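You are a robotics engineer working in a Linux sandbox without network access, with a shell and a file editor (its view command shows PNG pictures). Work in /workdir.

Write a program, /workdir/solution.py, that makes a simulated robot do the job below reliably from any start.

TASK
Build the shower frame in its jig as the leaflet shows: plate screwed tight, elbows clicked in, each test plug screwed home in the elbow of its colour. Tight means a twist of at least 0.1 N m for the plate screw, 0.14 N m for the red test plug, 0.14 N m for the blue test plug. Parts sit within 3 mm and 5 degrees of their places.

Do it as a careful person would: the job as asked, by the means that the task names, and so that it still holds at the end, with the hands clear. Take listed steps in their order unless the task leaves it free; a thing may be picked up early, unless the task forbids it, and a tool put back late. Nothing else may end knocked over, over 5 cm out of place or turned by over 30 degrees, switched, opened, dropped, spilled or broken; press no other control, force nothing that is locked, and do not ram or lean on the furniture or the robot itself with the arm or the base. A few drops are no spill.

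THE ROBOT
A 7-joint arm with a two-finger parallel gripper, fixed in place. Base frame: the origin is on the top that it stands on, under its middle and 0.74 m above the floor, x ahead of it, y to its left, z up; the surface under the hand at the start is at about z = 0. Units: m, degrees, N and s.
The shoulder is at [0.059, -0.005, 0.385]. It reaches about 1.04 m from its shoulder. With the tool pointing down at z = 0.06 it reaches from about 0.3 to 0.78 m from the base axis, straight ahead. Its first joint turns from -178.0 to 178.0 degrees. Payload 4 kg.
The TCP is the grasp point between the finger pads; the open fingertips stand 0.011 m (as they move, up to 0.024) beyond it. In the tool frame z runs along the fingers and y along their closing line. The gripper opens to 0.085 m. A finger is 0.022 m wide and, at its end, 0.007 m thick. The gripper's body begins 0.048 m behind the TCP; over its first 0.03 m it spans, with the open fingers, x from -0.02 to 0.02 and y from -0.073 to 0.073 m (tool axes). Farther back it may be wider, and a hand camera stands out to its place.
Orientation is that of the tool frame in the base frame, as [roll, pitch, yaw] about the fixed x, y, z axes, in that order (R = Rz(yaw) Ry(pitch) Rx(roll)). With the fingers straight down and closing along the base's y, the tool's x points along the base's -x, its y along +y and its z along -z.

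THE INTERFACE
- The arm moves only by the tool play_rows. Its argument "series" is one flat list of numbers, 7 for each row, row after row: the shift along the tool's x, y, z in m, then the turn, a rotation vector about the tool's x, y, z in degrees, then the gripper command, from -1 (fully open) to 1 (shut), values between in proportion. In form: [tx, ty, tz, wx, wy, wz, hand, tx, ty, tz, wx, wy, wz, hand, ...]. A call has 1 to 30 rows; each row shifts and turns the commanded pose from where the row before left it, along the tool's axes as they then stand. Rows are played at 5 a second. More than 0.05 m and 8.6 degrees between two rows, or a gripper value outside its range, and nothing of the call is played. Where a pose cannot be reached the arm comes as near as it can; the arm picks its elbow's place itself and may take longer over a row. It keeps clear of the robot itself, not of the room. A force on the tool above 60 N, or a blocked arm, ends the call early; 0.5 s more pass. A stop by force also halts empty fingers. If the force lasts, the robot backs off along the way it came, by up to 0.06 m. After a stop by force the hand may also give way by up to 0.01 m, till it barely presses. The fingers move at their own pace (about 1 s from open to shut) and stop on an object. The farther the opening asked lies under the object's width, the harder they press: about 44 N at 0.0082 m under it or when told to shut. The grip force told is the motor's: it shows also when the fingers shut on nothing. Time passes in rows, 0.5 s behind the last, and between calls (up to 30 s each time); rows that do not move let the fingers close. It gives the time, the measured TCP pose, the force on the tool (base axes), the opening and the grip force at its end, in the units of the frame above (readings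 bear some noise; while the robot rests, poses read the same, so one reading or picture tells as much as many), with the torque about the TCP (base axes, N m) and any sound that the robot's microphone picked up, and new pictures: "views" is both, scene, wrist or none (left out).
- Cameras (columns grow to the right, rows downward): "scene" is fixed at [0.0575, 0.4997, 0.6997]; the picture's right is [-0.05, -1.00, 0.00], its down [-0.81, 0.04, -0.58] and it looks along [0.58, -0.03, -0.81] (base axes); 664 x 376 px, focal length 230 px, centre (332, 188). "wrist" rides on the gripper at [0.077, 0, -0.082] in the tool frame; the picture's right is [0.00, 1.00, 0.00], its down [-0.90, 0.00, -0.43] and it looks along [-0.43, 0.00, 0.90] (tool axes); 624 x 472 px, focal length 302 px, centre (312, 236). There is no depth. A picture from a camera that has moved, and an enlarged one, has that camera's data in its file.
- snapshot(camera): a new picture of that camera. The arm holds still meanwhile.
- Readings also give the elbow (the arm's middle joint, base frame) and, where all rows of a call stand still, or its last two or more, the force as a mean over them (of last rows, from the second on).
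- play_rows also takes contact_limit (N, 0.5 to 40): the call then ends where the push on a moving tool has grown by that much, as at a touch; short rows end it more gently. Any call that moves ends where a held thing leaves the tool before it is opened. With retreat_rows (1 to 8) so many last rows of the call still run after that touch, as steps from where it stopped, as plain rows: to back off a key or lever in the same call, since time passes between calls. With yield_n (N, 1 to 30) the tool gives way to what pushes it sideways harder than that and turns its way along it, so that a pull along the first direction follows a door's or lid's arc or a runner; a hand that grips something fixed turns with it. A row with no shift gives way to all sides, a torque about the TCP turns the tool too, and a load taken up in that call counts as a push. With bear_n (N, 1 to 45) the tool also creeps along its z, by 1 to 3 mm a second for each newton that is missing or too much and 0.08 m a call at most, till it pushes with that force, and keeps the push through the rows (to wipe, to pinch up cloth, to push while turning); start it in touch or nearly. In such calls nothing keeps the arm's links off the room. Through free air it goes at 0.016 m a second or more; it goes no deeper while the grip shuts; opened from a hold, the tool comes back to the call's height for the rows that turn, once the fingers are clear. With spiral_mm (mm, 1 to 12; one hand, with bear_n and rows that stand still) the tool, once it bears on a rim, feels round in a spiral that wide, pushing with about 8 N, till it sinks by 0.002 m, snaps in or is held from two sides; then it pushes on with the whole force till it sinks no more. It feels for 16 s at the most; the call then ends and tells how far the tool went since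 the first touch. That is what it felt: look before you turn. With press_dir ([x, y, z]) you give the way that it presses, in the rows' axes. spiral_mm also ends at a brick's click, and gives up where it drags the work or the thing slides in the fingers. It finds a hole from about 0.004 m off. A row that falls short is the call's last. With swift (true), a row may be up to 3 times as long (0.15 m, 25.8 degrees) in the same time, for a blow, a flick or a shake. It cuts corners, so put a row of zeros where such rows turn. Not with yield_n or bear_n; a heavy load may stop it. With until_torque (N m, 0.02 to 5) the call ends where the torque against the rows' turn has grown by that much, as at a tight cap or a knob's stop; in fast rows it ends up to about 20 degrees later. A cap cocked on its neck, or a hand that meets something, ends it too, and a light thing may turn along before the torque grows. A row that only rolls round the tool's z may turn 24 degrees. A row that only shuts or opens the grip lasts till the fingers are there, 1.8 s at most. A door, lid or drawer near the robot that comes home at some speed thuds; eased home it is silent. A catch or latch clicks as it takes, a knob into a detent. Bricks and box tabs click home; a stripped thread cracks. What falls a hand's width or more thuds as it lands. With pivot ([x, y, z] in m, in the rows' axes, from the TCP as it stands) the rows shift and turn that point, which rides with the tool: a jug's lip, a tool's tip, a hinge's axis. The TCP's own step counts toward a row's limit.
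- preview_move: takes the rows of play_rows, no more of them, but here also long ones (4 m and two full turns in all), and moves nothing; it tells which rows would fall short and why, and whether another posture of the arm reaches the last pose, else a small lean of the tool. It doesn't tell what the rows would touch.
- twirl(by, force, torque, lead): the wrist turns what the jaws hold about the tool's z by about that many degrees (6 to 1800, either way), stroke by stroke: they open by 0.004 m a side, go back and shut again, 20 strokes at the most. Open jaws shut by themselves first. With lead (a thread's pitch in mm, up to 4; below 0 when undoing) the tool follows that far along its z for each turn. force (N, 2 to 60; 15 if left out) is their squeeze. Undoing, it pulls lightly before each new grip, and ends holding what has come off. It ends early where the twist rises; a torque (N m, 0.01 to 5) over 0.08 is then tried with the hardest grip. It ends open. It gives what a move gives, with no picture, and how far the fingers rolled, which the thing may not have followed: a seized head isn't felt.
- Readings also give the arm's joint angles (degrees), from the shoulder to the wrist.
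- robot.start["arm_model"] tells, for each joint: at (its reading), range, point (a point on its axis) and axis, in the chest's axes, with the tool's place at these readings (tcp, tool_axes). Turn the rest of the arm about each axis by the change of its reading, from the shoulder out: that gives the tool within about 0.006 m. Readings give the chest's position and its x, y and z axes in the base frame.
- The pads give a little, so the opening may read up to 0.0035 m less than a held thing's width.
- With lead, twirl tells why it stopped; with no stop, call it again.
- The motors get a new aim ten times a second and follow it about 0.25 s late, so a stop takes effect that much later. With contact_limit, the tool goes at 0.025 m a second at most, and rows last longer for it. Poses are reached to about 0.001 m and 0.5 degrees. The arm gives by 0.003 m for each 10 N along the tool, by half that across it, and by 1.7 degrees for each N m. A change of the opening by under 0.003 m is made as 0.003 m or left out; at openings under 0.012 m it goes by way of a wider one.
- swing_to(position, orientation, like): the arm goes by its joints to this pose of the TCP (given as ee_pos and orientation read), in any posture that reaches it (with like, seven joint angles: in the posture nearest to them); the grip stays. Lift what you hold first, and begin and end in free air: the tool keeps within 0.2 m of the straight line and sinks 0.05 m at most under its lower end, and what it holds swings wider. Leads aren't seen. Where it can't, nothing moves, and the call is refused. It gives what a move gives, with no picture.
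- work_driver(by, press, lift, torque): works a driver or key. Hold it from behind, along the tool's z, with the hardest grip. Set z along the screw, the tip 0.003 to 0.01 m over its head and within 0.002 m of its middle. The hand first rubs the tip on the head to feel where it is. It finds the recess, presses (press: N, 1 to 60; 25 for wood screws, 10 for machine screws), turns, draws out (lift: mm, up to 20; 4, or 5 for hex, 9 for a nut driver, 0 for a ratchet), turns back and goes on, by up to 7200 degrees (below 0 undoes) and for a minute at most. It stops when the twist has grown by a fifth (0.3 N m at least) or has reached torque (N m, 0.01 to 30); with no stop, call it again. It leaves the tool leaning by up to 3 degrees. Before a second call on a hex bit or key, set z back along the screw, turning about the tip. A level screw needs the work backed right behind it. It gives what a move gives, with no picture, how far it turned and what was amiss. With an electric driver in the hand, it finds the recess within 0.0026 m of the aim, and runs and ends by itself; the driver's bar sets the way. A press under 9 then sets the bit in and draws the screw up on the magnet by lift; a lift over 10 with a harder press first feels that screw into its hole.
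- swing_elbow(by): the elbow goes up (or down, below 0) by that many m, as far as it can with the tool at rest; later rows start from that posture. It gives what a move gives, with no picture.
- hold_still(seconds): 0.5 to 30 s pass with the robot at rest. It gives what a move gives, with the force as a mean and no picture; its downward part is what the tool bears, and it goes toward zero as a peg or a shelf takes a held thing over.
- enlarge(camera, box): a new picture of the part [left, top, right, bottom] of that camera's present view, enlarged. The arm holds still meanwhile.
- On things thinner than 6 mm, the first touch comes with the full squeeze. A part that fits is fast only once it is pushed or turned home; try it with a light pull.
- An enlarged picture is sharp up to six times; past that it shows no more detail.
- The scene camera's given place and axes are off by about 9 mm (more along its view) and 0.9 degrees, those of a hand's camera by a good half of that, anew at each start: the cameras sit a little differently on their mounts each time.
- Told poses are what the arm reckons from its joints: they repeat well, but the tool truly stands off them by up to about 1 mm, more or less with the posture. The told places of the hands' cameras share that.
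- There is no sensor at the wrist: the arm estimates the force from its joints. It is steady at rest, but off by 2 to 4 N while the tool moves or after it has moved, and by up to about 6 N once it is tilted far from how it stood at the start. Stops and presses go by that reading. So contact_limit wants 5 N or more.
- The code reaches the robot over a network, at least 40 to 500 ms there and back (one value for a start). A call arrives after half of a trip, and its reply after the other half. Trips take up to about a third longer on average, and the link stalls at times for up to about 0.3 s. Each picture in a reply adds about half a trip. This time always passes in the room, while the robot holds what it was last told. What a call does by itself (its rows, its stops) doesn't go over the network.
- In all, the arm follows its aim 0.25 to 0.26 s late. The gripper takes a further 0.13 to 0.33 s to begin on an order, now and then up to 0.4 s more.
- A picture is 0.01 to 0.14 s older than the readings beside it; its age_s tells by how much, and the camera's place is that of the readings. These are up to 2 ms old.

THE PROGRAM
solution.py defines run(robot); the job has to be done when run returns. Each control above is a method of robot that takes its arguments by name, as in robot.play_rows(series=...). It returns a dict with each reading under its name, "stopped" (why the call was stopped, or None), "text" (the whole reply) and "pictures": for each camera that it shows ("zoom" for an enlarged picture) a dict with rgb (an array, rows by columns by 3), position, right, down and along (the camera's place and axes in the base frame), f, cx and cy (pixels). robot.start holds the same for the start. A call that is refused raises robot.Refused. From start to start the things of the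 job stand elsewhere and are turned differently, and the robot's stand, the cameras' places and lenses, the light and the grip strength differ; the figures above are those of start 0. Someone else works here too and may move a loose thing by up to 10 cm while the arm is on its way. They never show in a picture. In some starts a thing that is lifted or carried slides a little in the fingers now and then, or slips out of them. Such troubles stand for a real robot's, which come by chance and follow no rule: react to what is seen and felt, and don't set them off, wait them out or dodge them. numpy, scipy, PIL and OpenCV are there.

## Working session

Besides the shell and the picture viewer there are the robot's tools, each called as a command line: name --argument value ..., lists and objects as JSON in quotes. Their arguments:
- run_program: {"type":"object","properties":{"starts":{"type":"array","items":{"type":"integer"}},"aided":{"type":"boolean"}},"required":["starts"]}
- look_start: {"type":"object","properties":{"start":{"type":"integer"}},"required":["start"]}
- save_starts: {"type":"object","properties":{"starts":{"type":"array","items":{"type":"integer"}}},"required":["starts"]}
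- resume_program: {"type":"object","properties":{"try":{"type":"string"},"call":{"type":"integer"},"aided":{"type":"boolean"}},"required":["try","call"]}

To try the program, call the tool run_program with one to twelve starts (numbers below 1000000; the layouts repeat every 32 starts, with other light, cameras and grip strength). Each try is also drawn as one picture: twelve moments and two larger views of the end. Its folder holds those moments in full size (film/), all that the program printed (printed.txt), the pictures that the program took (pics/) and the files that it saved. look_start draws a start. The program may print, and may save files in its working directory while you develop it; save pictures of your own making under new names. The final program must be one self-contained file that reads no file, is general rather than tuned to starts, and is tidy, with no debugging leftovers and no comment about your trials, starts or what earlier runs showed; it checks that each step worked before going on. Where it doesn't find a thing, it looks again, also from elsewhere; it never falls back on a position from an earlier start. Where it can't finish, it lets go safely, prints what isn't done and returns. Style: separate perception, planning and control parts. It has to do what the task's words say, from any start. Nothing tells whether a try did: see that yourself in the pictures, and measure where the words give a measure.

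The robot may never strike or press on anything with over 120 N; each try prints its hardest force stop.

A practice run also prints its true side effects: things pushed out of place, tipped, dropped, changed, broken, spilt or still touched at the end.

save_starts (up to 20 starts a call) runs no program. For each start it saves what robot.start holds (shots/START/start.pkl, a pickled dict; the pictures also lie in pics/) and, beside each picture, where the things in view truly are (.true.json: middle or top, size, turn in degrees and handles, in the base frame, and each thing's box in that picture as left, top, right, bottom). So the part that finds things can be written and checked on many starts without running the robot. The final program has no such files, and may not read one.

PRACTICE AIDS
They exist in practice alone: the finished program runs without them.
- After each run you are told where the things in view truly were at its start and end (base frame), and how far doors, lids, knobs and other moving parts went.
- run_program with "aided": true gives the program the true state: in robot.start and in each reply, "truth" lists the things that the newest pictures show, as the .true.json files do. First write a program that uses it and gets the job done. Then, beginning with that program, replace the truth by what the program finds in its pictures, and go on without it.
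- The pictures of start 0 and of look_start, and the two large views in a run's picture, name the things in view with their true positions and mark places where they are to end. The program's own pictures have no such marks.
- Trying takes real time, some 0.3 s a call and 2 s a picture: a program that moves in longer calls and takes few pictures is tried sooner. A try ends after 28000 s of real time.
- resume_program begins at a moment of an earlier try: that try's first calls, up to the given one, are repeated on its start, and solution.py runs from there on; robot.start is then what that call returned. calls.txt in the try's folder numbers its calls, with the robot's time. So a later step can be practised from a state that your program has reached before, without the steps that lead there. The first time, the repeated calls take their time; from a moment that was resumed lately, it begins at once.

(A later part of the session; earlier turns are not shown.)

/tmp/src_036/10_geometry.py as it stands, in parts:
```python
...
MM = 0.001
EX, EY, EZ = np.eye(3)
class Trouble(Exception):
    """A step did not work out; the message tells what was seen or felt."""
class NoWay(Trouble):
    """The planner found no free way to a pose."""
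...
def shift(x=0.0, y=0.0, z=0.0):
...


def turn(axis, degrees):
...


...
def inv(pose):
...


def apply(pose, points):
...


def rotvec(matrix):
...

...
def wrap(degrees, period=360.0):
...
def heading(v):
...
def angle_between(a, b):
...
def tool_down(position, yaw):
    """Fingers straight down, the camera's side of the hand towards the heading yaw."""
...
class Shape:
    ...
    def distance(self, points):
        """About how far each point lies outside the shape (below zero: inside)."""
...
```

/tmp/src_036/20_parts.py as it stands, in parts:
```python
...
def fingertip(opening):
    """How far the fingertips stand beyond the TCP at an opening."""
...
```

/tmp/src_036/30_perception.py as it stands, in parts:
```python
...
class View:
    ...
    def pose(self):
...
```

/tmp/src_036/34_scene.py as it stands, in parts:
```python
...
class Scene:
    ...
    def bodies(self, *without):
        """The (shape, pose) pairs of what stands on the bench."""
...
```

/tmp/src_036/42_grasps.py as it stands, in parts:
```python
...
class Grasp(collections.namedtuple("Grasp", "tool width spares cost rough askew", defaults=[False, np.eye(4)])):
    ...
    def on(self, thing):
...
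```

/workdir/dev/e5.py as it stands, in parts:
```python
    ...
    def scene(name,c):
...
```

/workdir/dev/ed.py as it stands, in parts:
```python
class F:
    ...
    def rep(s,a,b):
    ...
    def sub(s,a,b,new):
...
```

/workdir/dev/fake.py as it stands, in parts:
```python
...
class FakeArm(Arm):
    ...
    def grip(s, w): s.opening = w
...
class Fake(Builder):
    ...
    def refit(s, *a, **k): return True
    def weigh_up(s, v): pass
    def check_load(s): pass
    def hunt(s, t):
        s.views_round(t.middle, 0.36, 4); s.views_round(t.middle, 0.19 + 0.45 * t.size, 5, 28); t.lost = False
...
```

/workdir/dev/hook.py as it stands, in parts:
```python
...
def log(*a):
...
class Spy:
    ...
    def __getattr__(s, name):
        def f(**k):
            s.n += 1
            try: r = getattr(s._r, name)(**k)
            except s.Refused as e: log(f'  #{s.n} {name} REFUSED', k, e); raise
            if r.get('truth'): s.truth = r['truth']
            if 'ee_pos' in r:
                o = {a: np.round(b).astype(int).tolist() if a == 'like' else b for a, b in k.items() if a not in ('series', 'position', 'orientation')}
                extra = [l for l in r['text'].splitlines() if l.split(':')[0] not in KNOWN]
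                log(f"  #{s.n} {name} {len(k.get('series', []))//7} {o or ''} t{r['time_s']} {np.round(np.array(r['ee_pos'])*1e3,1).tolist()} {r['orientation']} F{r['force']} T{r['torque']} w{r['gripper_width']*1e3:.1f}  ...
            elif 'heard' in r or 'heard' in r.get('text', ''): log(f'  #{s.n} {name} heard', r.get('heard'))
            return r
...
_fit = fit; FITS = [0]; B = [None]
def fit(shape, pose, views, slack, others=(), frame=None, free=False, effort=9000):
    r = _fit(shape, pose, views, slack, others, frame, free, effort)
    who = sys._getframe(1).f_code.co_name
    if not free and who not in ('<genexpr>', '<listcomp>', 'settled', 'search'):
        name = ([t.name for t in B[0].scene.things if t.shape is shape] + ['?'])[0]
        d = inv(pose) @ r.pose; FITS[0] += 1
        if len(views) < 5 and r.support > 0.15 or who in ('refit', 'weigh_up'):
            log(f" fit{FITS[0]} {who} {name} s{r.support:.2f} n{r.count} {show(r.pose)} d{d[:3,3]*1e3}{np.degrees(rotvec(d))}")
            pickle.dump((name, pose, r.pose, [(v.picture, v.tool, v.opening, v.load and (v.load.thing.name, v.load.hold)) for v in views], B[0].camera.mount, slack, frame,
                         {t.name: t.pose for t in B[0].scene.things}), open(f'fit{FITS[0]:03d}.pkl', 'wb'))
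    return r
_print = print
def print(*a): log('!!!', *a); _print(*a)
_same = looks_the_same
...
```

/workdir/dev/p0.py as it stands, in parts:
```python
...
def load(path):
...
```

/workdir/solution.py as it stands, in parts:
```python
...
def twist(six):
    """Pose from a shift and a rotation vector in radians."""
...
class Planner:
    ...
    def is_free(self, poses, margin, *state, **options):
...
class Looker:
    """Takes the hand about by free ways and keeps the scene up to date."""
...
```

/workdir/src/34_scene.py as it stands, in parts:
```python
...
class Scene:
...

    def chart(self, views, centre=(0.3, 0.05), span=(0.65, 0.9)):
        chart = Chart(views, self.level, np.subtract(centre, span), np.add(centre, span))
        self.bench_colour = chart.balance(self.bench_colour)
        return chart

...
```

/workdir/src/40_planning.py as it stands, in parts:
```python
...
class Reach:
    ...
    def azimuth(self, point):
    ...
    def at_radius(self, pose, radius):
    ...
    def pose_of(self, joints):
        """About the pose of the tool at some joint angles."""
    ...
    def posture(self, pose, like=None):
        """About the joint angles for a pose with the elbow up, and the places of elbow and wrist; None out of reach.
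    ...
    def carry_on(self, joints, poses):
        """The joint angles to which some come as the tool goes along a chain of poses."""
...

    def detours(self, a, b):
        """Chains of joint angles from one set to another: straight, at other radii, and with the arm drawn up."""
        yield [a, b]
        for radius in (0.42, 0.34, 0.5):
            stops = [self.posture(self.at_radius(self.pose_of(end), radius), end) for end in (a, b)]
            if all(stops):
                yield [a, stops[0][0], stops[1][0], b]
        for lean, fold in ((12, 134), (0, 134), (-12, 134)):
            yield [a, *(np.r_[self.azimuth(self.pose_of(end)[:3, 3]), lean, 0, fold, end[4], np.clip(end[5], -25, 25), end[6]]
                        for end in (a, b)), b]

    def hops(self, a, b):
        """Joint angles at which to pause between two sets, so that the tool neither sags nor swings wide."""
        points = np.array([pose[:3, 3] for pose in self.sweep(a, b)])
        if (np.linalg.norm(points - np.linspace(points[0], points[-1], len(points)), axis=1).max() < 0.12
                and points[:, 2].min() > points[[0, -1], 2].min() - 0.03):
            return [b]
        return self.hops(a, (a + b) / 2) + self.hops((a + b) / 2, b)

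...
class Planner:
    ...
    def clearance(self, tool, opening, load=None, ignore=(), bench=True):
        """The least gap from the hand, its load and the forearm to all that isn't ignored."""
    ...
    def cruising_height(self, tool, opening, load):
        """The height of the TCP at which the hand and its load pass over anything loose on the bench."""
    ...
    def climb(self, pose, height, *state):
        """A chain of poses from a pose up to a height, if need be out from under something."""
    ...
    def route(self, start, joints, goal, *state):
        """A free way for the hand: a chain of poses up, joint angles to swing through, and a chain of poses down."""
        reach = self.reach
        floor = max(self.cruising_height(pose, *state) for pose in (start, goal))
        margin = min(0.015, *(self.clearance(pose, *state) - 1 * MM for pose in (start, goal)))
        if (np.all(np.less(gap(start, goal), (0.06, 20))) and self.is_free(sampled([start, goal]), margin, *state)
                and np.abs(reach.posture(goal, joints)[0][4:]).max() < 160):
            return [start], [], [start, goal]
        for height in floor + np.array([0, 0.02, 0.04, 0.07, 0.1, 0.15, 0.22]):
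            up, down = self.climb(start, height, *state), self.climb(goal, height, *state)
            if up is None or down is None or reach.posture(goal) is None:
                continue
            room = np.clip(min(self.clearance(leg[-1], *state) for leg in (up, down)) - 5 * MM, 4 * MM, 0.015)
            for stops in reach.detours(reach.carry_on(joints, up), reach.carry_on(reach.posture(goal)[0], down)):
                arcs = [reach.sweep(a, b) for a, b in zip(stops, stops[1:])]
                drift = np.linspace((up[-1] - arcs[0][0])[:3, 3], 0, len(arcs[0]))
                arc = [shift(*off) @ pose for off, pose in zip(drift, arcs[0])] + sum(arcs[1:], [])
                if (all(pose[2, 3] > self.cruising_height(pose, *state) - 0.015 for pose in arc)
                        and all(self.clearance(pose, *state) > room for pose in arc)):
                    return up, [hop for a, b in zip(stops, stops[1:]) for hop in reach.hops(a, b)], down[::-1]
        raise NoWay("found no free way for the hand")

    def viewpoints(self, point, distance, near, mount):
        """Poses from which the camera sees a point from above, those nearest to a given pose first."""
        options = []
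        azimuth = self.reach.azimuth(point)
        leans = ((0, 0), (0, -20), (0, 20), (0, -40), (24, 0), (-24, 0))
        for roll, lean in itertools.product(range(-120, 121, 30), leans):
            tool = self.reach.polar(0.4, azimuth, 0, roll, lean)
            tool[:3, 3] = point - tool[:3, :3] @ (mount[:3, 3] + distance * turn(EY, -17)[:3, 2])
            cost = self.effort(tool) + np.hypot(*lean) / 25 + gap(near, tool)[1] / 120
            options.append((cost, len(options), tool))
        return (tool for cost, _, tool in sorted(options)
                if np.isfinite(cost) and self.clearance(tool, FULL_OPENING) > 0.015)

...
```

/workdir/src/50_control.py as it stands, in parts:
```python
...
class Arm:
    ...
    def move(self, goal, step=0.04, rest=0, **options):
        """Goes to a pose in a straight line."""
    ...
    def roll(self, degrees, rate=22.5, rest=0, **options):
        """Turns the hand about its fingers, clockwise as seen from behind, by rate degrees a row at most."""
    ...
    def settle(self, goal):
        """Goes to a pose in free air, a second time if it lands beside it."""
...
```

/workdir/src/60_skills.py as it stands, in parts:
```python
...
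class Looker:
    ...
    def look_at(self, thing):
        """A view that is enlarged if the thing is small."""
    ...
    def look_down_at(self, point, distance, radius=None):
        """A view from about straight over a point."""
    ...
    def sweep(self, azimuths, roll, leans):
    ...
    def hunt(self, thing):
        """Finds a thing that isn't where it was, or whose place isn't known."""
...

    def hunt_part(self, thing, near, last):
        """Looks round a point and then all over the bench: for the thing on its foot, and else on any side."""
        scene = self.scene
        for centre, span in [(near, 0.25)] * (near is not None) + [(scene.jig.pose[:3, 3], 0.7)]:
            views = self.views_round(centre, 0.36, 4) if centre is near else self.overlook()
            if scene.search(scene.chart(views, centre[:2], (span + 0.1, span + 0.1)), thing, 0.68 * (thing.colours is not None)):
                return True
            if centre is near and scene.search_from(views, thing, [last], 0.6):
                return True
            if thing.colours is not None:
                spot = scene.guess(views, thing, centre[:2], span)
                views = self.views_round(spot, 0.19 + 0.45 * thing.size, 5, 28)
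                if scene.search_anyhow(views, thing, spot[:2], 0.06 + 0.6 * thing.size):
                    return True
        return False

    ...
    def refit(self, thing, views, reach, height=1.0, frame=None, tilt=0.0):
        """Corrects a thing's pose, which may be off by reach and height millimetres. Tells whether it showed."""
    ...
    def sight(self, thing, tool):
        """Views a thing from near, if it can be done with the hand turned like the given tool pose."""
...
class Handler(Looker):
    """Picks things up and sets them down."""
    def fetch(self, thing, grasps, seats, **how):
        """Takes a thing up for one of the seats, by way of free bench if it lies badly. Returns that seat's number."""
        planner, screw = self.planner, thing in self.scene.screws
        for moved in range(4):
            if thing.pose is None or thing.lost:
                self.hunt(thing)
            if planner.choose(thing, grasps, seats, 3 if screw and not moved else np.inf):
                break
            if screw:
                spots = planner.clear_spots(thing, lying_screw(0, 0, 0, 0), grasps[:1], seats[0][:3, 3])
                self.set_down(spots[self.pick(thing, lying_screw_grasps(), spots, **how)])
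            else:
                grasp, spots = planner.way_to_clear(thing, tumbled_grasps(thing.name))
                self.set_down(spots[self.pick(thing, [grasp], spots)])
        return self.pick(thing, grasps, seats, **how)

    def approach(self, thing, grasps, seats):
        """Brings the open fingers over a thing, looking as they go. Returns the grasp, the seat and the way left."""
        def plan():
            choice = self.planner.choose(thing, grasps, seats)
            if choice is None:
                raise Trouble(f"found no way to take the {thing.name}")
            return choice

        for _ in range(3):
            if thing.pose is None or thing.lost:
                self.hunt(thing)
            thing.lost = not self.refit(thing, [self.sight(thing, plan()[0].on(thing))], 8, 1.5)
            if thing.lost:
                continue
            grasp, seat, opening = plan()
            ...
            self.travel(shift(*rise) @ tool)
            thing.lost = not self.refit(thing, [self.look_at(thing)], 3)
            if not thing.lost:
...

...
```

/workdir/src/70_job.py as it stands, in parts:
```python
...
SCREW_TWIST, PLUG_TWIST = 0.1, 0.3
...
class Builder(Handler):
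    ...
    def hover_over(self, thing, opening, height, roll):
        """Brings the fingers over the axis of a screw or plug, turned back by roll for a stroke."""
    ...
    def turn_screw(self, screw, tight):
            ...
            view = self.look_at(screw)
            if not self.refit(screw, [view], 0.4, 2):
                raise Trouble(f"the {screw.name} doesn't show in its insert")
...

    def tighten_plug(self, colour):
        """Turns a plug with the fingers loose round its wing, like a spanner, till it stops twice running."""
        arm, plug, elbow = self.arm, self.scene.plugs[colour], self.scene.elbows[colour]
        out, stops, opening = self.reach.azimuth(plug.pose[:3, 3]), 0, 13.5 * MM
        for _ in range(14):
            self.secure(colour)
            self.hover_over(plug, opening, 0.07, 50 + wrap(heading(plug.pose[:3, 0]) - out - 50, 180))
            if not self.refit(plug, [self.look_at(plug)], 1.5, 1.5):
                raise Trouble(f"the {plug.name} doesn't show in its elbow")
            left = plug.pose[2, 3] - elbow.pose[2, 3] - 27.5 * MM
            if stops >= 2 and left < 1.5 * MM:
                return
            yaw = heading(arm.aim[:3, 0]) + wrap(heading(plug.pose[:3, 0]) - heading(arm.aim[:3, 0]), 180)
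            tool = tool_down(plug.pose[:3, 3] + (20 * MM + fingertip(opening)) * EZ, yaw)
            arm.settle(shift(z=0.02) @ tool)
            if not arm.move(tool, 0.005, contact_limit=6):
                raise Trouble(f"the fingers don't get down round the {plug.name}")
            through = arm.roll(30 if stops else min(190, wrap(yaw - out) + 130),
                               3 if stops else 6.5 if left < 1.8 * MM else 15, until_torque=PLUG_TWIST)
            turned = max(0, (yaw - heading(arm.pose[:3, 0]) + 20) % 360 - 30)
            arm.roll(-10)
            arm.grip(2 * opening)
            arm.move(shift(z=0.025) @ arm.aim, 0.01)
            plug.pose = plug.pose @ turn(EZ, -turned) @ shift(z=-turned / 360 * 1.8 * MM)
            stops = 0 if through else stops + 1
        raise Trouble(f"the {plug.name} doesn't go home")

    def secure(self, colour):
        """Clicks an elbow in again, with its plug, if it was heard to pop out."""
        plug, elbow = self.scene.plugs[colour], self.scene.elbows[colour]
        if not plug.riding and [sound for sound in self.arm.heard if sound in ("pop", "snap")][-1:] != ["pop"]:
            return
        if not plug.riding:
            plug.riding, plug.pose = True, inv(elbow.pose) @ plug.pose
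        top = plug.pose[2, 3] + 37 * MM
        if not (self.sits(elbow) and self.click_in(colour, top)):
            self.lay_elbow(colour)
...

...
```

```bash
cd /workdir/dev && cat > /tmp/e3.py <<'EOF'
from ed import F
with F('src/40_planning.py') as f:
    f.sub('''    def detours(self, a, b):''','''    def hops(self, a, b):''','''    def detours(self, a, b):
        """Chains of joint angles from one set to another: by way of other radii, or with the arm drawn up."""
        for radius in (0.42, 0.34, 0.5):
            stops = [self.posture(self.at_radius(self.pose_of(end), radius), end) for end in (a, b)]
            if all(stops):
                yield [a, stops[0][0], stops[1][0], b]
        for lean in (12, 0, -12):
            yield [a, *(np.r_[self.azimuth(self.pose_of(end)[:3, 3]), lean, 0, 134, end[4], np.clip(end[5], -25, 25), end[6]]
                        for end in (a, b)), b]

''')
    f.sub('''        for height in floor + np.array''','''    def viewpoints(''','''        for rise, direct in sorted(itertools.product((0, 0.02, 0.04, 0.07, 0.1, 0.15, 0.22), (True, False)),
                                   key=lambda option: option[0] - 0.11 * option[1]):
            up, down = self.climb(start, floor + rise, *state), self.climb(goal, floor + rise, *state)
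            if up is None or down is None or reach.posture(goal) is None:
                continue
            room = np.clip(min(self.clearance(leg[-1], *state) for leg in (up, down)) - 5 * MM, 4 * MM, 0.015)
            ends = reach.carry_on(joints, up), reach.carry_on(reach.posture(goal)[0], down)
            for stops in [ends] if direct else reach.detours(*ends):
                arcs = [reach.sweep(a, b) for a, b in zip(stops, stops[1:])]
                drift = np.linspace((up[-1] - arcs[0][0])[:3, 3], 0, len(arcs[0]))
                arc = [shift(*off) @ pose for off, pose in zip(drift, arcs[0])] + sum(arcs[1:], [])
                if (all(pose[2, 3] > self.cruising_height(pose, *state) - 0.015 for pose in arc)
                        and all(self.clearance(pose, *state) > room for pose in arc)):
                    return up, [hop for a, b in zip(stops, stops[1:]) for hop in reach.hops(a, b)], down[::-1]
        raise NoWay("found no free way for the hand")

''')
with F('src/34_scene.py') as f:
    f.rep('''    def chart(self, views''','''    def loose_near(self, thing, distance):
        """The other things that lie loose on the bench within a distance of one, but for the screws."""
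        return [other for other in self.things
                if other not in (thing, self.jig, self.leaflet, *self.screws) and other.pose is not None and not other.riding
                and apply(other.pose, other.shape.probes)[:, 2].min() < self.level + 8 * MM
                and other.shape.distance(apply(inv(other.pose), [thing.middle]))[0] < distance]

    def chart(self, views''')
with F('src/60_skills.py') as f:
    f.rep('''    def hunt_part(self''','''    def look_round(self, thing):
        """Sees whether the loose things near one still lie where they did, and finds those that don't."""
        others = [other for other in self.scene.loose_near(thing, 0.2) if not other.lost]
        view = self.look_down_at(thing.middle, 0.33) if others else None
        for other in others:
            found = fit(other.shape, other.pose, [view], (3 * MM, 3 * MM, 0, 0, 0, 2), self.scene.bodies(other))
            if found.count > 50 and found.support < 0.7 * other.sure:
                with contextlib.suppress(Trouble):
                    self.hunt(other)

    def hunt_part(self''')
    f.rep('''        planner, screw = self.planner, thing in self.scene.screws
        for moved in range(4):
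            if thing.pose is None or thing.lost:
                self.hunt(thing)
''','''        planner, screw = self.planner, thing in self.scene.screws
        for moved in range(4):
            if thing.pose is None or thing.lost:
                self.hunt(thing)
            self.look_round(thing)
''')
    f.rep('''            thing.lost = not self.refit(thing, [self.sight(thing, plan()[0].on(thing))], 8, 1.5)
''','''            tilt = 4.0 * (thing not in self.scene.screws and thing.size < 0.1 and angle_between(thing.pose[:3, 2], EZ) > 5)
            thing.lost = not self.refit(thing, [self.sight(thing, plan()[0].on(thing))], 8, 1.5, tilt=tilt)
''')
    f.rep("thing.lost = not self.refit(thing, [self.look_at(thing)], 3)","thing.lost = not self.refit(thing, [self.look_at(thing)], 3, tilt=tilt)")
with F('src/70_job.py') as f:
    f.rep("            if not self.refit(screw, [view], 0.4, 2):","            if not (self.refit(screw, [view], 0.4, 2) or self.refit(screw, [view], 1.5, 1)):")
    f.sub('''    def tighten_plug(''','''    def secure(''','''    def tighten_plug(self, colour):
        """Turns a plug with the fingers loose round its wing, like a spanner, till the wing pries them apart."""
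        arm, plug, elbow = self.arm, self.scene.plugs[colour], self.scene.elbows[colour]
        out, tight, opening = self.reach.azimuth(plug.pose[:3, 3]), False, 13.5 * MM

        def pries():
            arm.roll(-6)
            for _ in range(8):
                arm.roll(2.5, rest=1)
                if arm.opening > opening + 2.2 * MM:
                    return True
            return False

        for _ in range(16):
            self.secure(colour)
            self.hover_over(plug, opening, 0.07, 50 + wrap(heading(plug.pose[:3, 0]) - out - 50, 180))
            if not self.refit(plug, [self.look_at(plug)], 1.5, 1.5):
                raise Trouble(f"the {plug.name} doesn't show in its elbow")
            left = plug.pose[2, 3] - elbow.pose[2, 3] - 27.5 * MM
            if tight and left < 2 * MM:
                return
            yaw = heading(arm.aim[:3, 0]) + wrap(heading(plug.pose[:3, 0]) - heading(arm.aim[:3, 0]), 180)
            tool = tool_down(plug.pose[:3, 3] + (20 * MM + fingertip(opening)) * EZ, yaw)
            arm.settle(shift(z=0.02) @ tool)
            if not arm.move(tool, 0.005, contact_limit=6):
                raise Trouble(f"the fingers don't get down round the {plug.name}")
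            through = arm.roll(min(190, wrap(yaw - out) + 130), 6.5 if left < 1.8 * MM else 15, until_torque=PLUG_TWIST)
            tight = (not through or arm.opening > opening + 1.5 * MM) and pries()
            turned = max(0, (yaw - heading(arm.pose[:3, 0]) + 20) % 360 - 30 - 6 * tight)
            arm.roll(-10 - 6 * tight)
            arm.grip(2 * opening)
            arm.move(shift(z=0.025) @ arm.aim, 0.01)
            plug.pose = plug.pose @ turn(EZ, -turned) @ shift(z=-turned / 360 * 1.8 * MM)
        raise Trouble(f"the {plug.name} doesn't go home")

''')
with F('dev/hook.py') as f:
    f.rep("log(f'  #{s.n} {name} REFUSED', k, e); raise","log(f'  #{s.n} {name} REFUSED', k, e); s.n -= 1; raise")
    f.rep("if len(views) < 5 and r.support > 0.15 or who in ('refit', 'weigh_up'):","if who == 'look_round': log(f' round {name} s{r.support:.2f} n{r.count}')\n        elif len(views) < 5 and r.support > 0.15 or who in ('refit', 'weigh_up'):")
    f.rep("_print = print\n","""_weigh = Handler.weigh_up
def weigh_up(s, view):
    before = s.load.hold
    try: _weigh(s, view)
    finally:
        FITS[0] += 1; t = s.load.thing; d = inv(before) @ s.load.hold; r = _fit(t.shape, view.tool @ s.load.hold, [view], np.zeros(6))
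        log(f" fit{FITS[0]} weigh {t.name} s{r.support:.2f} n{r.count} d{d[:3,3]*1e3}{np.degrees(rotvec(d))}")
        pickle.dump((t.name, view.tool @ before, view.tool @ s.load.hold, [(view.picture, view.tool, view.opening, None)], s.camera.mount, None, None, {}), open(f'fit{FITS[0]:03d}.pkl', 'wb'))
Handler.weigh_up = weigh_up
_print = print
""")
with F('dev/fake.py') as f:
    f.rep("    def weigh_up(s, v): pass\n","    def weigh_up(s, v): pass\n    def look_round(s, t): s.look_down_at(t.middle, 0.33)\n")
EOF
PYTHONPATH=. python /tmp/e3.py && set -- $(cat /tmp/L); (python t18.py ${@:1:13} > /tmp/o1 2>&1 &  python t18.py ${@:14} > /tmp/o2 2>&1; wait); cat /tmp/o1 /tmp/o2 | grep -v '^03' | cut -c1-150 | tail -12
```

```text
   9 second plate screw run down cpu0 rows4 sw71 []
   10 mixer plate square cpu0 rows4 sw72 []
   11 first plate screw tight cpu0 rows4 sw73 []
   12 second plate screw tight cpu0 rows4 sw73 []
   13 red elbow clicked in cpu2 rows147 sw82 ['lift c0.5 e0.0']
   14 blue elbow clicked in cpu1 rows130 sw91 ['lift c0.5 e0.0']
   15 red test plug in its elbow cpu1 rows75 sw95 ['lift c0.0 e0.0']
   16 red test plug tight cpu0 rows39 sw96 []
   17 blue test plug in its elbow cpu1 rows82 sw100 ['lift c0.0 e0.0']
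   18 blue test plug tight cpu0 rows43 sw102 []
   19 inspection of the frame cpu0 rows30 sw105 []
   6 first plate screw in its insert cpu30 rows297 sw52 ['lift c2.9 e0.0', 'down t79', 'lift c0.0 e0.5', 'lift c0.0 e0.0']
```

```bash
cd /workdir && grep -H 'left the fingers\|found no\|can.t find' runs/0[23]*/printed.txt | sed 's/runs.//; s/.printed.txt//' | cut -c1-120 | uniq | tail -30; grep -h -B3 -A0 'left the fingers' runs/036*/log.txt | sed 's/ q\[.*\] ez0...//; s/ T\[[^]]*\]//; s/, /,/g' | cut -c1-200
```

```text
021_start0:<run_path>.Trouble: found no way to take the second plate screw
022_start0:<run_path>.Trouble: found no free way for the hand
025_start0:<run_path>.Trouble: found no free way for the hand
033_start100:first plate screw in its insert: found no free way for the hand
033_start103:red elbow clicked in: the red elbow has left the fingers
033_start104:second plate screw in its insert: found no way to take the second plate screw
033_start105:drilled noggin on the studs: the drilled noggin has left the fingers
033_start105:first plate screw in its insert: found no way to take the first plate screw
033_start105:first plate screw in its insert: found no free way for the hand
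033_start106:second plate screw in its insert: found no way to take the second plate screw
033_start107:blue elbow clicked in: the blue elbow has left the fingers
034_start113:drilled noggin on the studs: the drilled noggin has left the fingers
034_start116:mixer plate on the drilled noggin: can't find the mixer plate
034_start119:left stud in the jig: the first stud has left the fingers
036_start117:drilled noggin on the studs: the drilled noggin has left the fingers
036_start120:drilled noggin on the studs: the drilled noggin has left the fingers
036_start127:right stud in the jig: the second stud has left the fingers
038_start128:blue test plug in its elbow: found no way to take the blue test plug
  #87 play_rows 1  t193.7 [580.7,183.5,29.6] [-179.9,0.1,-45.4] F[-1.7,0.0,0.2] w45.2 g54
  #88 play_rows 5  t195.6 [580.7,183.7,41.3] [-179.9,0.1,-45.4] F[-2.9,0.6,-0.7] w45.2 g54
  #90 play_rows 24  t198.2 [580.6,183.3,111.2] [179.8,-0.2,-45.4] F[-2.4,-1.4,-0.6] w30.8 g1 stopped in row 5: the held thing left the tool; the commanded pose is now the measured one
!!! drilled noggin on the studs: the drilled noggin has left the fingers
--
  #85 play_rows 1  t214.6 [344.3,308.9,28.6] [179.9,-0.2,-7.4] F[-0.1,-0.2,1.0] w44.8 g46
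  #86 play_rows 5  t216.6 [344.0,309.2,40.1] [179.9,-0.2,-7.3] F[0.1,-0.1,-2.7] w44.8 g46
  #88 play_rows 25  t219.4 [344.8,309.4,107.8] [-179.9,0.0,-7.4] F[1.1,1.1,0.2] w7.0 g1 stopped in row 5: the held thing left the tool; the commanded pose is now the measured one
!!! drilled noggin on the studs: the drilled noggin has left the fingers
--
  #34 play_rows 5  t83.6 [278.0,-68.8,73.4] [179.6,12.0,-10.9] F[1.7,-1.2,-3.0] w38.1 g53
  #36 play_rows 18  t89.0 [297.9,95.4,130.3] [179.6,12.1,-0.4] F[0.9,-0.7,-1.6] w38.1 g54
  #38 play_rows 14  t91.3 [299.2,81.6,145.4] [179.7,12.1,-0.3] F[1.6,-0.6,0.5] w0.0 g11 stopped in row 5: the held thing left the tool; the commanded pose is now the measured one
!!! right stud in the jig: the second stud has left the fingers
```

```bash
cd /workdir/dev && cat > inject.py <<'EOF'
# ---- development only: lets go of a few parts on their way, to exercise the recovery
_hop = Looker.hop; PLAN = {}
def hop(s, joints):
    if not PLAN:
        rng = np.random.default_rng(int(np.asarray(s.first_picture['rgb'], np.int64).sum()))
        parts = [t for t in s.scene.things if t not in (s.scene.jig, s.scene.leaflet, s.scene.stand, s.scene.driver)]
        PLAN.update({parts[i].name: (rng.uniform(0, 1), rng.normal(0, 1, 3) * (14, 14, 5)) for i in rng.permutation(len(parts))[:DROPS]}, done=None)
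        log('PLAN', list(PLAN))
    if s.load and PLAN.get(s.load.thing.name):
        share, tilt = PLAN[s.load.thing.name]; PLAN[s.load.thing.name] = None; arm = s.arm
        _hop(s, arm.joints + share * (joints - arm.joints))
        goal = shift(z=0.015) @ arm.aim @ twist([0, 0, 0, *np.radians(tilt)])
        if s.planner.is_free([goal, goal], 0.005, arm.opening, s.load): arm.move(goal, 0.02)
        print('DROP', s.load.thing.name, arm.pose[:3, 3], tilt.round()); arm.grip(min(0.085, arm.opening + 0.012)); arm.grip(0)
        return False
    return _hop(s, joints)
Looker.hop = hop
DROPS = 3
EOF
cd .. && python dev/build.py dev/hook.py dev/inject.py && tail -5 solution.py
```

```text
        print('DROP', s.load.thing.name, arm.pose[:3, 3], tilt.round()); arm.grip(min(0.085, arm.opening + 0.012)); arm.grip(0)
        return False
    return _hop(s, joints)
Looker.hop = hop
DROPS = 3
```

run_program --starts '[138,139,140,141,142,143,144,148]' --aided true

```text
start 138: the program ran to its end; ended at 233 s after 108 calls; force stops 0; side effects: none; picture: runs/039_start138/film.png
truly, at the start (base frame, m): housed stud middle [0.092, 0.612, 0.032], turned 11.0 degrees; housed stud middle [0.26, -0.081, 0.032], turned 2.0 degrees; drilled noggin middle [0.389, 0.489, 0.016], turned 4.0 degrees; clip noggin middle [0.258, 0.401, 0.029], turned 179.0 degrees; mixer plate middle [0.454, 0.236, 0.01], turned -87.0 degrees; red elbow tail middle [0.203, -0.216, 0.02], turned -97.0 degrees; red test plug middle [0.585, -0.189, 0.019], turned -97.0 degrees; plate screw middle [0.489, -0.038, 0.004], turned 68.0 degrees; blue elbow tail middle [0.27, -0.145, 0.02], turned -88.0 degrees; blue test plug middle [0.52, -0.277, 0.019], turned 61.0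 degrees; leaflet middle [0.616, 0.195, 0.133], turned -91.0 degrees
truly, at the end (base frame, m): housed stud middle [0.148, 0.544, 0.019], turned 8.0 degrees; housed stud middle [0.296, 0.031, 0.047], turned 0.0 degrees; drilled noggin middle [0.389, 0.489, 0.016], turned 4.0 degrees; clip noggin middle [0.258, 0.401, 0.029], turned 179.0 degrees; mixer plate middle [0.454, 0.236, 0.01], turned -87.0 degrees; red elbow tail middle [0.203, -0.216, 0.02], turned -97.0 degrees; blue elbow tail middle [0.27, -0.145, 0.02], turned -88.0 degrees; blue test plug middle [0.52, -0.277, 0.019], turned 61.0 degrees
DROP first stud [0.12 0.6  0.16] [20.  3. -4.]
left stud in the jig: the first stud has left the fingers
left stud in the jig: found no way to take the first stud
left stud in the jig: found no way to take the first stud
left stud in the jig: found no way to take the first stud
left stud in the jig: found no way to take the first stud
left stud in the jig: found no way to take the first stud
left stud in the jig: found no way to take the first stud
<run_path>.Trouble: GAVE UP left stud in the jig

start 139: the program ran to its end; ended at 2028 s after 1022 calls; force stops 0; side effects: none; picture: runs/039_start139/film.png
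truly, at the start (base frame, m): housed stud middle [0.374, 0.642, 0.032], turned -135.0 degrees; housed stud middle [0.304, -0.069, 0.032], turned -9.0 degrees; drilled noggin middle [0.354, 0.503, 0.016], turned 1.0 degrees; clip noggin middle [0.337, 0.42, 0.029], turned -1.0 degrees; mixer plate middle [0.49, 0.264, 0.01], turned -93.0 degrees; plate screw middle [0.481, -0.112, 0.004], turned -51.0 degrees; red elbow tail middle [0.248, -0.214, 0.02], turned -82.0 degrees; red test plug middle [0.465, -0.048, 0.019], turned 5.0 degrees; plate screw middle [0.572, -0.089, 0.004], turned 92.0 degrees; blue elbow tail middle [0.269, -0.145, 0.02], turned -90.0 degrees; blue test plug middle [0.509, -0.166, 0.019], turned 93.0 degrees
truly, at the end (base frame, m): housed stud middle [0.295, 0.301, 0.047], turned -180.0 degrees; housed stud middle [0.295, 0.031, 0.047], turned 0.0 degrees; drilled noggin middle [0.355, 0.166, 0.062], turned 90.0 degrees; clip noggin middle [0.235, 0.166, 0.075], turned 90.0 degrees; mixer plate middle [0.355, 0.167, 0.088], turned -90.0 degrees; plate screw middle [0.355, 0.141, 0.075], turned 29.0 degrees; red elbow tail middle [0.274, 0.241, 0.101], turned -90.0 degrees; red test plug middle [0.355, 0.242, 0.129], turned 0.0 degrees; plate screw middle [0.355, 0.191, 0.075], turned 48.0 degrees; blue elbow tail middle [0.273, 0.091, 0.101], turned -90.0 degrees; blue test plug middle [0.354, 0.092, 0.129], turned -180.0 degrees; leaflet middle [0.637, 0.224, 0.133], turned -90.0 degrees
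DROP first plate screw [ 0.58 -0.09  0.12] [-4. 13.  0.]
first plate screw in its insert: the first plate screw has left the fingers
DROP red elbow [0.27 0.24 0.16] [ 3. 13. -6.]
red elbow clicked in: the red elbow has left the fingers
blue elbow clicked in: the blue elbow has left the fingers
DROP blue test plug [0.39 0.07 0.19] [-5.  4. -3.]
blue test plug in its elbow: the blue test plug has left the fingers
BUILT

start 140: the program ran to its end; ended at 2141 s after 969 calls; force stops 0; side effects: none; picture: runs/039_start140/film.png
truly, at the start (base frame, m): housed stud middle [0.275, 0.544, 0.032], turned 6.0 degrees; housed stud middle [0.311, -0.178, 0.032], turned 8.0 degrees; drilled noggin middle [0.342, 0.411, 0.016], turned -3.0 degrees; clip noggin middle [0.331, 0.31, 0.029], turned 0.0 degrees; mixer plate middle [0.48, 0.156, 0.01], turned -96.0 degrees; red elbow tail middle [0.257, -0.304, 0.02], turned -88.0 degrees; red test plug middle [0.439, -0.414, 0.019], turned 108.0 degrees; blue elbow tail middle [0.269, -0.245, 0.02], turned -90.0 degrees; blue test plug middle [0.477, -0.267, 0.019], turned 73.0 degrees; leaflet middle [0.634, 0.065, 0.133], turned -90.0 degrees
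truly, at the end (base frame, m): housed stud middle [0.296, 0.201, 0.047], turned 0.0 degrees; housed stud middle [0.296, -0.069, 0.047], turned 0.0 degrees; drilled noggin middle [0.144, 0.45, 0.016], turned 52.0 degrees; clip noggin middle [0.331, 0.31, 0.029], turned 0.0 degrees; mixer plate middle [0.48, 0.156, 0.01], turned -96.0 degrees; red elbow tail middle [0.257, -0.304, 0.02], turned -88.0 degrees; red test plug middle [0.439, -0.414, 0.019], turned 108.0 degrees; blue elbow tail middle [0.269, -0.245, 0.02], turned -90.0 degrees; blue test plug middle [0.477, -0.267, 0.019], turned 73.0 degrees
DROP second stud [ 0.3  -0.01  0.15] [12. 16.  1.]
right stud in the jig: the second stud has left the fingers
DROP drilled noggin [0.4  0.31 0.14] [18. -3.  7.]
drilled noggin on the studs: the drilled noggin has left the fingers
drilled noggin on the studs: found no way to take the drilled noggin
drilled noggin on the studs: found no way to take the drilled noggin
drilled noggin on the studs: found no way to take the drilled noggin
drilled noggin on the studs: found no way to take the drilled noggin
drilled noggin on the studs: found no way to take the drilled noggin
drilled noggin on the studs: found no way to take the drilled noggin
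<run_path>.Trouble: GAVE UP drilled noggin on the studs

start 141: the program ran to its end; ended at 2389 s after 1158 calls; force stops 0; side effects: none; picture: runs/039_start141/film.png
truly, at the start (base frame, m): housed stud middle [0.293, 0.672, 0.032], turned -37.0 degrees; housed stud middle [0.312, -0.037, 0.032], turned 179.0 degrees; drilled noggin middle [0.253, 0.525, 0.016], turned -6.0 degrees; clip noggin middle [0.267, 0.392, 0.029], turned 0.0 degrees; mixer plate middle [0.484, 0.211, 0.01], turned -84.0 degrees; red elbow tail middle [0.238, -0.224, 0.02], turned -96.0 degrees; red test plug middle [0.529, -0.097, 0.019], turned 113.0 degrees; blue elbow tail middle [0.203, -0.132, 0.02], turned -108.0 degrees; blue test plug middle [0.37, -0.162, 0.019], turned 170.0 degrees; leaflet middle [0.634, 0.165, 0.133], turned -90.0 degrees
truly, at the end (base frame, m): housed stud middle [0.296, 0.301, 0.047], turned 180.0 degrees; housed stud middle [0.296, 0.031, 0.047], turned 0.0 degrees; drilled noggin middle [0.357, 0.166, 0.062], turned 90.0 degrees; clip noggin middle [0.236, 0.165, 0.075], turned 90.0 degrees; mixer plate middle [0.358, 0.165, 0.087], turned -90.0 degrees; plate screw middle [0.357, 0.141, 0.075], turned -124.0 degrees; red elbow tail middle [0.277, 0.241, 0.101], turned -90.0 degrees; red test plug middle [0.358, 0.241, 0.13], turned 2.0 degrees; plate screw middle [0.357, 0.191, 0.075], turned 29.0 degrees; blue elbow tail middle [0.276, 0.091, 0.101], turned -90.0 degrees; blue test plug middle [0.37, -0.162, 0.019], turned 170.0 degrees; leaflet middle [0.634, 0.165, 0.133], turned -90.0 degrees
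DROP first stud [0.3  0.09 0.16] [  1. -20.   2.]
right stud in the jig: the first stud has left the fingers
DROP second plate screw [ 0.42 -0.26  0.13] [ -0. -13.   4.]
second plate screw in its insert: the second plate screw has left the fingers
DROP red elbow [ 0.33 -0.09  0.17] [  1. -24.  -2.]
red elbow clicked in: the red elbow has left the fingers
red test plug tight: the red test plug doesn't show in its elbow
red test plug tight: the red elbow didn't click
red test plug tight: the red elbow didn't click
red test plug tight: the red elbow didn't click
red test plug tight: the red elbow didn't click
red test plug tight: the red elbow didn't click
red test plug tight: the red elbow didn't click
<run_path>.Trouble: GAVE UP red test plug tight

start 142: the program ran to its end; ended at 2922 s after 1359 calls; force stops 0; side effects: none; picture: runs/039_start142/film.png
truly, at the start (base frame, m): housed stud middle [0.333, 0.618, 0.032], turned 164.0 degrees; housed stud middle [0.264, -0.073, 0.032], turned 7.0 degrees; drilled noggin middle [0.373, 0.488, 0.016], turned 3.0 degrees; clip noggin middle [0.34, 0.396, 0.029], turned -172.0 degrees; mixer plate middle [0.474, 0.231, 0.01], turned -89.0 degrees; plate screw middle [0.419, -0.069, 0.004], turned 105.0 degrees; red elbow tail middle [0.249, -0.212, 0.02], turned -96.0 degrees; red test plug middle [0.414, -0.164, 0.019], turned -36.0 degrees; plate screw middle [0.476, 0.097, 0.004], turned -117.0 degrees; blue elbow tail middle [0.268, -0.142, 0.02], turned -90.0 degrees; blue test plug middle [0.5, -0.185, 0.019], turned 30.0 degrees; leaflet middle [0.625, 0.103, 0.133], turned -90.0 degrees
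truly, at the end (base frame, m): housed stud middle [0.296, 0.301, 0.047], turned 180.0 degrees; housed stud middle [0.296, 0.031, 0.047], turned 0.0 degrees; drilled noggin middle [0.357, 0.166, 0.062], turned 90.0 degrees; clip noggin middle [0.237, 0.166, 0.075], turned -90.0 degrees; mixer plate middle [0.357, 0.167, 0.087], turned -90.0 degrees; plate screw middle [0.357, 0.141, 0.075], turned 91.0 degrees; red elbow tail middle [0.277, 0.241, 0.101], turned -89.0 degrees; red test plug middle [0.358, 0.242, 0.13], turned -170.0 degrees; plate screw middle [0.357, 0.191, 0.075], turned 95.0 degrees; blue elbow tail middle [0.276, 0.091, 0.101], turned -90.0 degrees; blue test plug middle [0.5, -0.185, 0.019], turned 30.0 degrees; leaflet middle [0.628, 0.11, 0.133], turned -89.0 degrees
DROP clip noggin [0.3  0.22 0.15] [20.  4.  9.]
clip noggin on the studs: the clip noggin has left the fingers
clip noggin on the studs: can't find the clip noggin
clip noggin on the studs: can't find the clip noggin
clip noggin on the studs: can't find the clip noggin
clip noggin on the studs: can't find the clip noggin
DROP red test plug [ 0.45 -0.04  0.15] [-3. 11. -2.]
red test plug in its elbow: the red test plug has left the fingers
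red test plug tight: the red test plug doesn't show in its elbow
red test plug tight: the red elbow didn't click
red test plug tight: the red elbow didn't click
red test plug tight: the red elbow didn't click
red test plug tight: the red elbow didn't click
red test plug tight: the red elbow didn't click
red test plug tight: the red elbow didn't click
<run_path>.Trouble: GAVE UP red test plug tight

start 143: the program ran to its end; ended at 3008 s after 1331 calls; force stops 0; side effects: none; picture: runs/039_start143/film.png
truly, at the start (base frame, m): housed stud middle [0.213, 0.549, 0.032], turned -112.0 degrees; housed stud middle [0.232, -0.177, 0.032], turned 0.0 degrees; drilled noggin middle [0.303, 0.389, 0.016], turned 0.0 degrees; clip noggin middle [0.315, 0.298, 0.029], turned -4.0 degrees; mixer plate middle [0.475, 0.113, 0.01], turned -93.0 degrees; plate screw middle [0.37, -0.326, 0.004], turned 81.0 degrees; red elbow tail middle [0.236, -0.323, 0.02], turned -84.0 degrees; red test plug middle [0.447, -0.16, 0.019], turned -159.0 degrees; plate screw middle [0.396, -0.167, 0.004], turned 10.0 degrees; blue elbow tail middle [0.258, -0.248, 0.02], turned -85.0 degrees; blue test plug middle [0.496, -0.236, 0.019], turned -150.0 degrees; leaflet middle [0.624, 0.077, 0.133], turned -92.0 degrees
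truly, at the end (base frame, m): housed stud middle [0.296, 0.2, 0.047], turned 180.0 degrees; housed stud middle [0.295, -0.069, 0.047], turned 0.0 degrees; drilled noggin middle [0.356, 0.066, 0.062], turned 90.0 degrees; clip noggin middle [0.235, 0.066, 0.075], turned -90.0 degrees; mixer plate middle [0.356, 0.066, 0.087], turned -90.0 degrees; red elbow tail middle [0.275, 0.141, 0.101], turned -90.0 degrees; red test plug middle [0.356, 0.141, 0.129], turned 179.0 degrees; blue elbow tail middle [0.274, -0.009, 0.101], turned -90.0 degrees; blue test plug middle [0.464, -0.146, 0.013], turned -109.0 degrees
drilled noggin on the studs: the drilled noggin has left the fingers
DROP first plate screw [ 0.38 -0.33  0.12] [ 7. -1.  3.]
first plate screw in its insert: the first plate screw has left the fingers
second plate screw in its insert: the second plate screw has left the fingers
DROP blue elbow [ 0.27 -0.2   0.15] [13.  8.  0.]
blue elbow clicked in: the blue elbow has left the fingers
DROP blue test plug [ 0.44 -0.1   0.17] [-22. -11.   2.]
blue test plug in its elbow: the blue test plug has left the fingers
blue test plug in its elbow: can't find the blue test plug
blue test plug in its elbow: can't find the blue test plug
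blue test plug in its elbow: can't find the blue test plug
blue test plug in its elbow: can't find the blue test plug
blue test plug in its elbow: can't find the blue test plug
blue test plug in its elbow: can't find the blue test plug
<run_path>.Trouble: GAVE UP blue test plug in its elbow

start 144: the program ran to its end; ended at 413 s after 175 calls; force stops 0; side effects: sf stud1 is still touched; picture: runs/039_start144/film.png
truly, at the start (base frame, m): housed stud middle [0.283, 0.704, 0.032], turned -172.0 degrees; housed stud middle [0.266, -0.036, 0.032], turned 4.0 degrees; drilled noggin middle [0.377, 0.557, 0.016], turned -173.0 degrees; clip noggin middle [0.261, 0.448, 0.029], turned -174.0 degrees; mixer plate middle [0.475, 0.284, 0.01], turned -95.0 degrees; plate screw middle [0.463, 0.151, 0.004], turned 17.0 degrees; red elbow tail middle [0.326, -0.164, 0.02], turned 92.0 degrees; red test plug middle [0.44, -0.091, 0.019], turned 158.0 degrees; plate screw middle [0.455, -0.18, 0.004], turned 150.0 degrees; blue elbow tail middle [0.241, -0.104, 0.02], turned -92.0 degrees; blue test plug middle [0.45, -0.231, 0.019], turned -166.0 degrees; leaflet middle [0.626, 0.173, 0.133], turned -90.0 degrees
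truly, at the end (base frame, m): housed stud middle [0.283, 0.704, 0.032], turned -172.0 degrees; housed stud middle [0.402, -0.024, 0.021], turned 20.0 degrees; drilled noggin middle [0.377, 0.557, 0.016], turned -173.0 degrees; clip noggin middle [0.261, 0.448, 0.029], turned -174.0 degrees; mixer plate middle [0.475, 0.284, 0.01], turned -95.0 degrees; red elbow tail middle [0.326, -0.164, 0.02], turned 92.0 degrees; red test plug middle [0.44, -0.091, 0.019], turned 158.0 degrees; blue elbow tail middle [0.241, -0.104, 0.02], turned -92.0 degrees; blue test plug middle [0.45, -0.231, 0.019], turned -166.0 degrees; orange screwdriver middle [0.297, -0.267, 0.015], turned -22.0 degrees; leaflet middle [0.626, 0.173, 0.133], turned -90.0 degrees
DROP second stud [0.33 0.07 0.16] [-33.   9.  -9.]
right stud in the jig: the second stud has left the fingers
right stud in the jig: the fingers closed to 74 mm on the second stud
right stud in the jig: the fingers closed to 74 mm on the second stud
right stud in the jig: the fingers closed to 74 mm on the second stud
right stud in the jig: the fingers closed to 74 mm on the second stud
right stud in the jig: the fingers closed to 74 mm on the second stud
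right stud in the jig: the fingers closed to 74 mm on the second stud
<run_path>.Trouble: GAVE UP right stud in the jig

start 148: the program ran to its end; ended at 2462 s after 1301 calls; force stops 0; side effects: none; picture: runs/039_start148/film.png
truly, at the start (base frame, m): housed stud middle [0.298, 0.662, 0.032], turned 44.0 degrees; housed stud middle [0.264, -0.074, 0.032], turned -5.0 degrees; drilled noggin middle [0.302, 0.503, 0.016], turned -180.0 degrees; clip noggin middle [0.297, 0.403, 0.029], turned -1.0 degrees; mixer plate middle [0.459, 0.226, 0.01], turned -89.0 degrees; plate screw middle [0.472, -0.077, 0.004], turned 24.0 degrees; red elbow tail middle [0.242, -0.202, 0.02], turned -92.0 degrees; red test plug middle [0.482, -0.157, 0.019], turned 88.0 degrees; plate screw middle [0.55, -0.04, 0.004], turned -144.0 degrees; blue elbow tail middle [0.269, -0.145, 0.02], turned -90.0 degrees; blue test plug middle [0.483, -0.217, 0.019], turned -50.0 degrees; leaflet middle [0.625, 0.214, 0.133], turned -87.0 degrees
truly, at the end (base frame, m): housed stud middle [0.295, 0.299, 0.047], turned 180.0 degrees; housed stud middle [0.296, 0.029, 0.047], turned 0.0 degrees; drilled noggin middle [0.356, 0.164, 0.062], turned -90.0 degrees; clip noggin middle [0.236, 0.164, 0.075], turned 90.0 degrees; mixer plate middle [0.356, 0.165, 0.087], turned -90.0 degrees; plate screw middle [0.356, 0.139, 0.075], turned 30.0 degrees; red elbow tail middle [0.275, 0.239, 0.101], turned -89.0 degrees; red test plug middle [0.356, 0.24, 0.13], turned 151.0 degrees; plate screw middle [0.356, 0.189, 0.075], turned 33.0 degrees; blue elbow tail middle [0.275, 0.09, 0.101], turned -90.0 degrees; blue test plug middle [0.356, 0.09, 0.129],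 turned -59.0 degrees; leaflet middle [0.625, 0.214, 0.133], turned -87.0 degrees
DROP first stud [0.36 0.54 0.15] [ 3.  2. -0.]
left stud in the jig: the first stud has left the fingers
DROP red elbow [ 0.33 -0.08  0.17] [ 3. -1. -1.]
red elbow clicked in: the red elbow has left the fingers
DROP red test plug [0.37 0.23 0.19] [ 3. 15.  2.]
red test plug in its elbow: the red test plug has left the fingers
blue test plug tight: the blue test plug doesn't show in its elbow
blue test plug tight: the blue elbow didn't click
blue test plug tight: the blue elbow didn't click
blue test plug tight: the blue elbow didn't click
blue test plug tight: found no place to look from
blue test plug tight: the blue elbow didn't click
blue test plug tight: the blue elbow didn't click
<run_path>.Trouble: GAVE UP blue test plug tight
```

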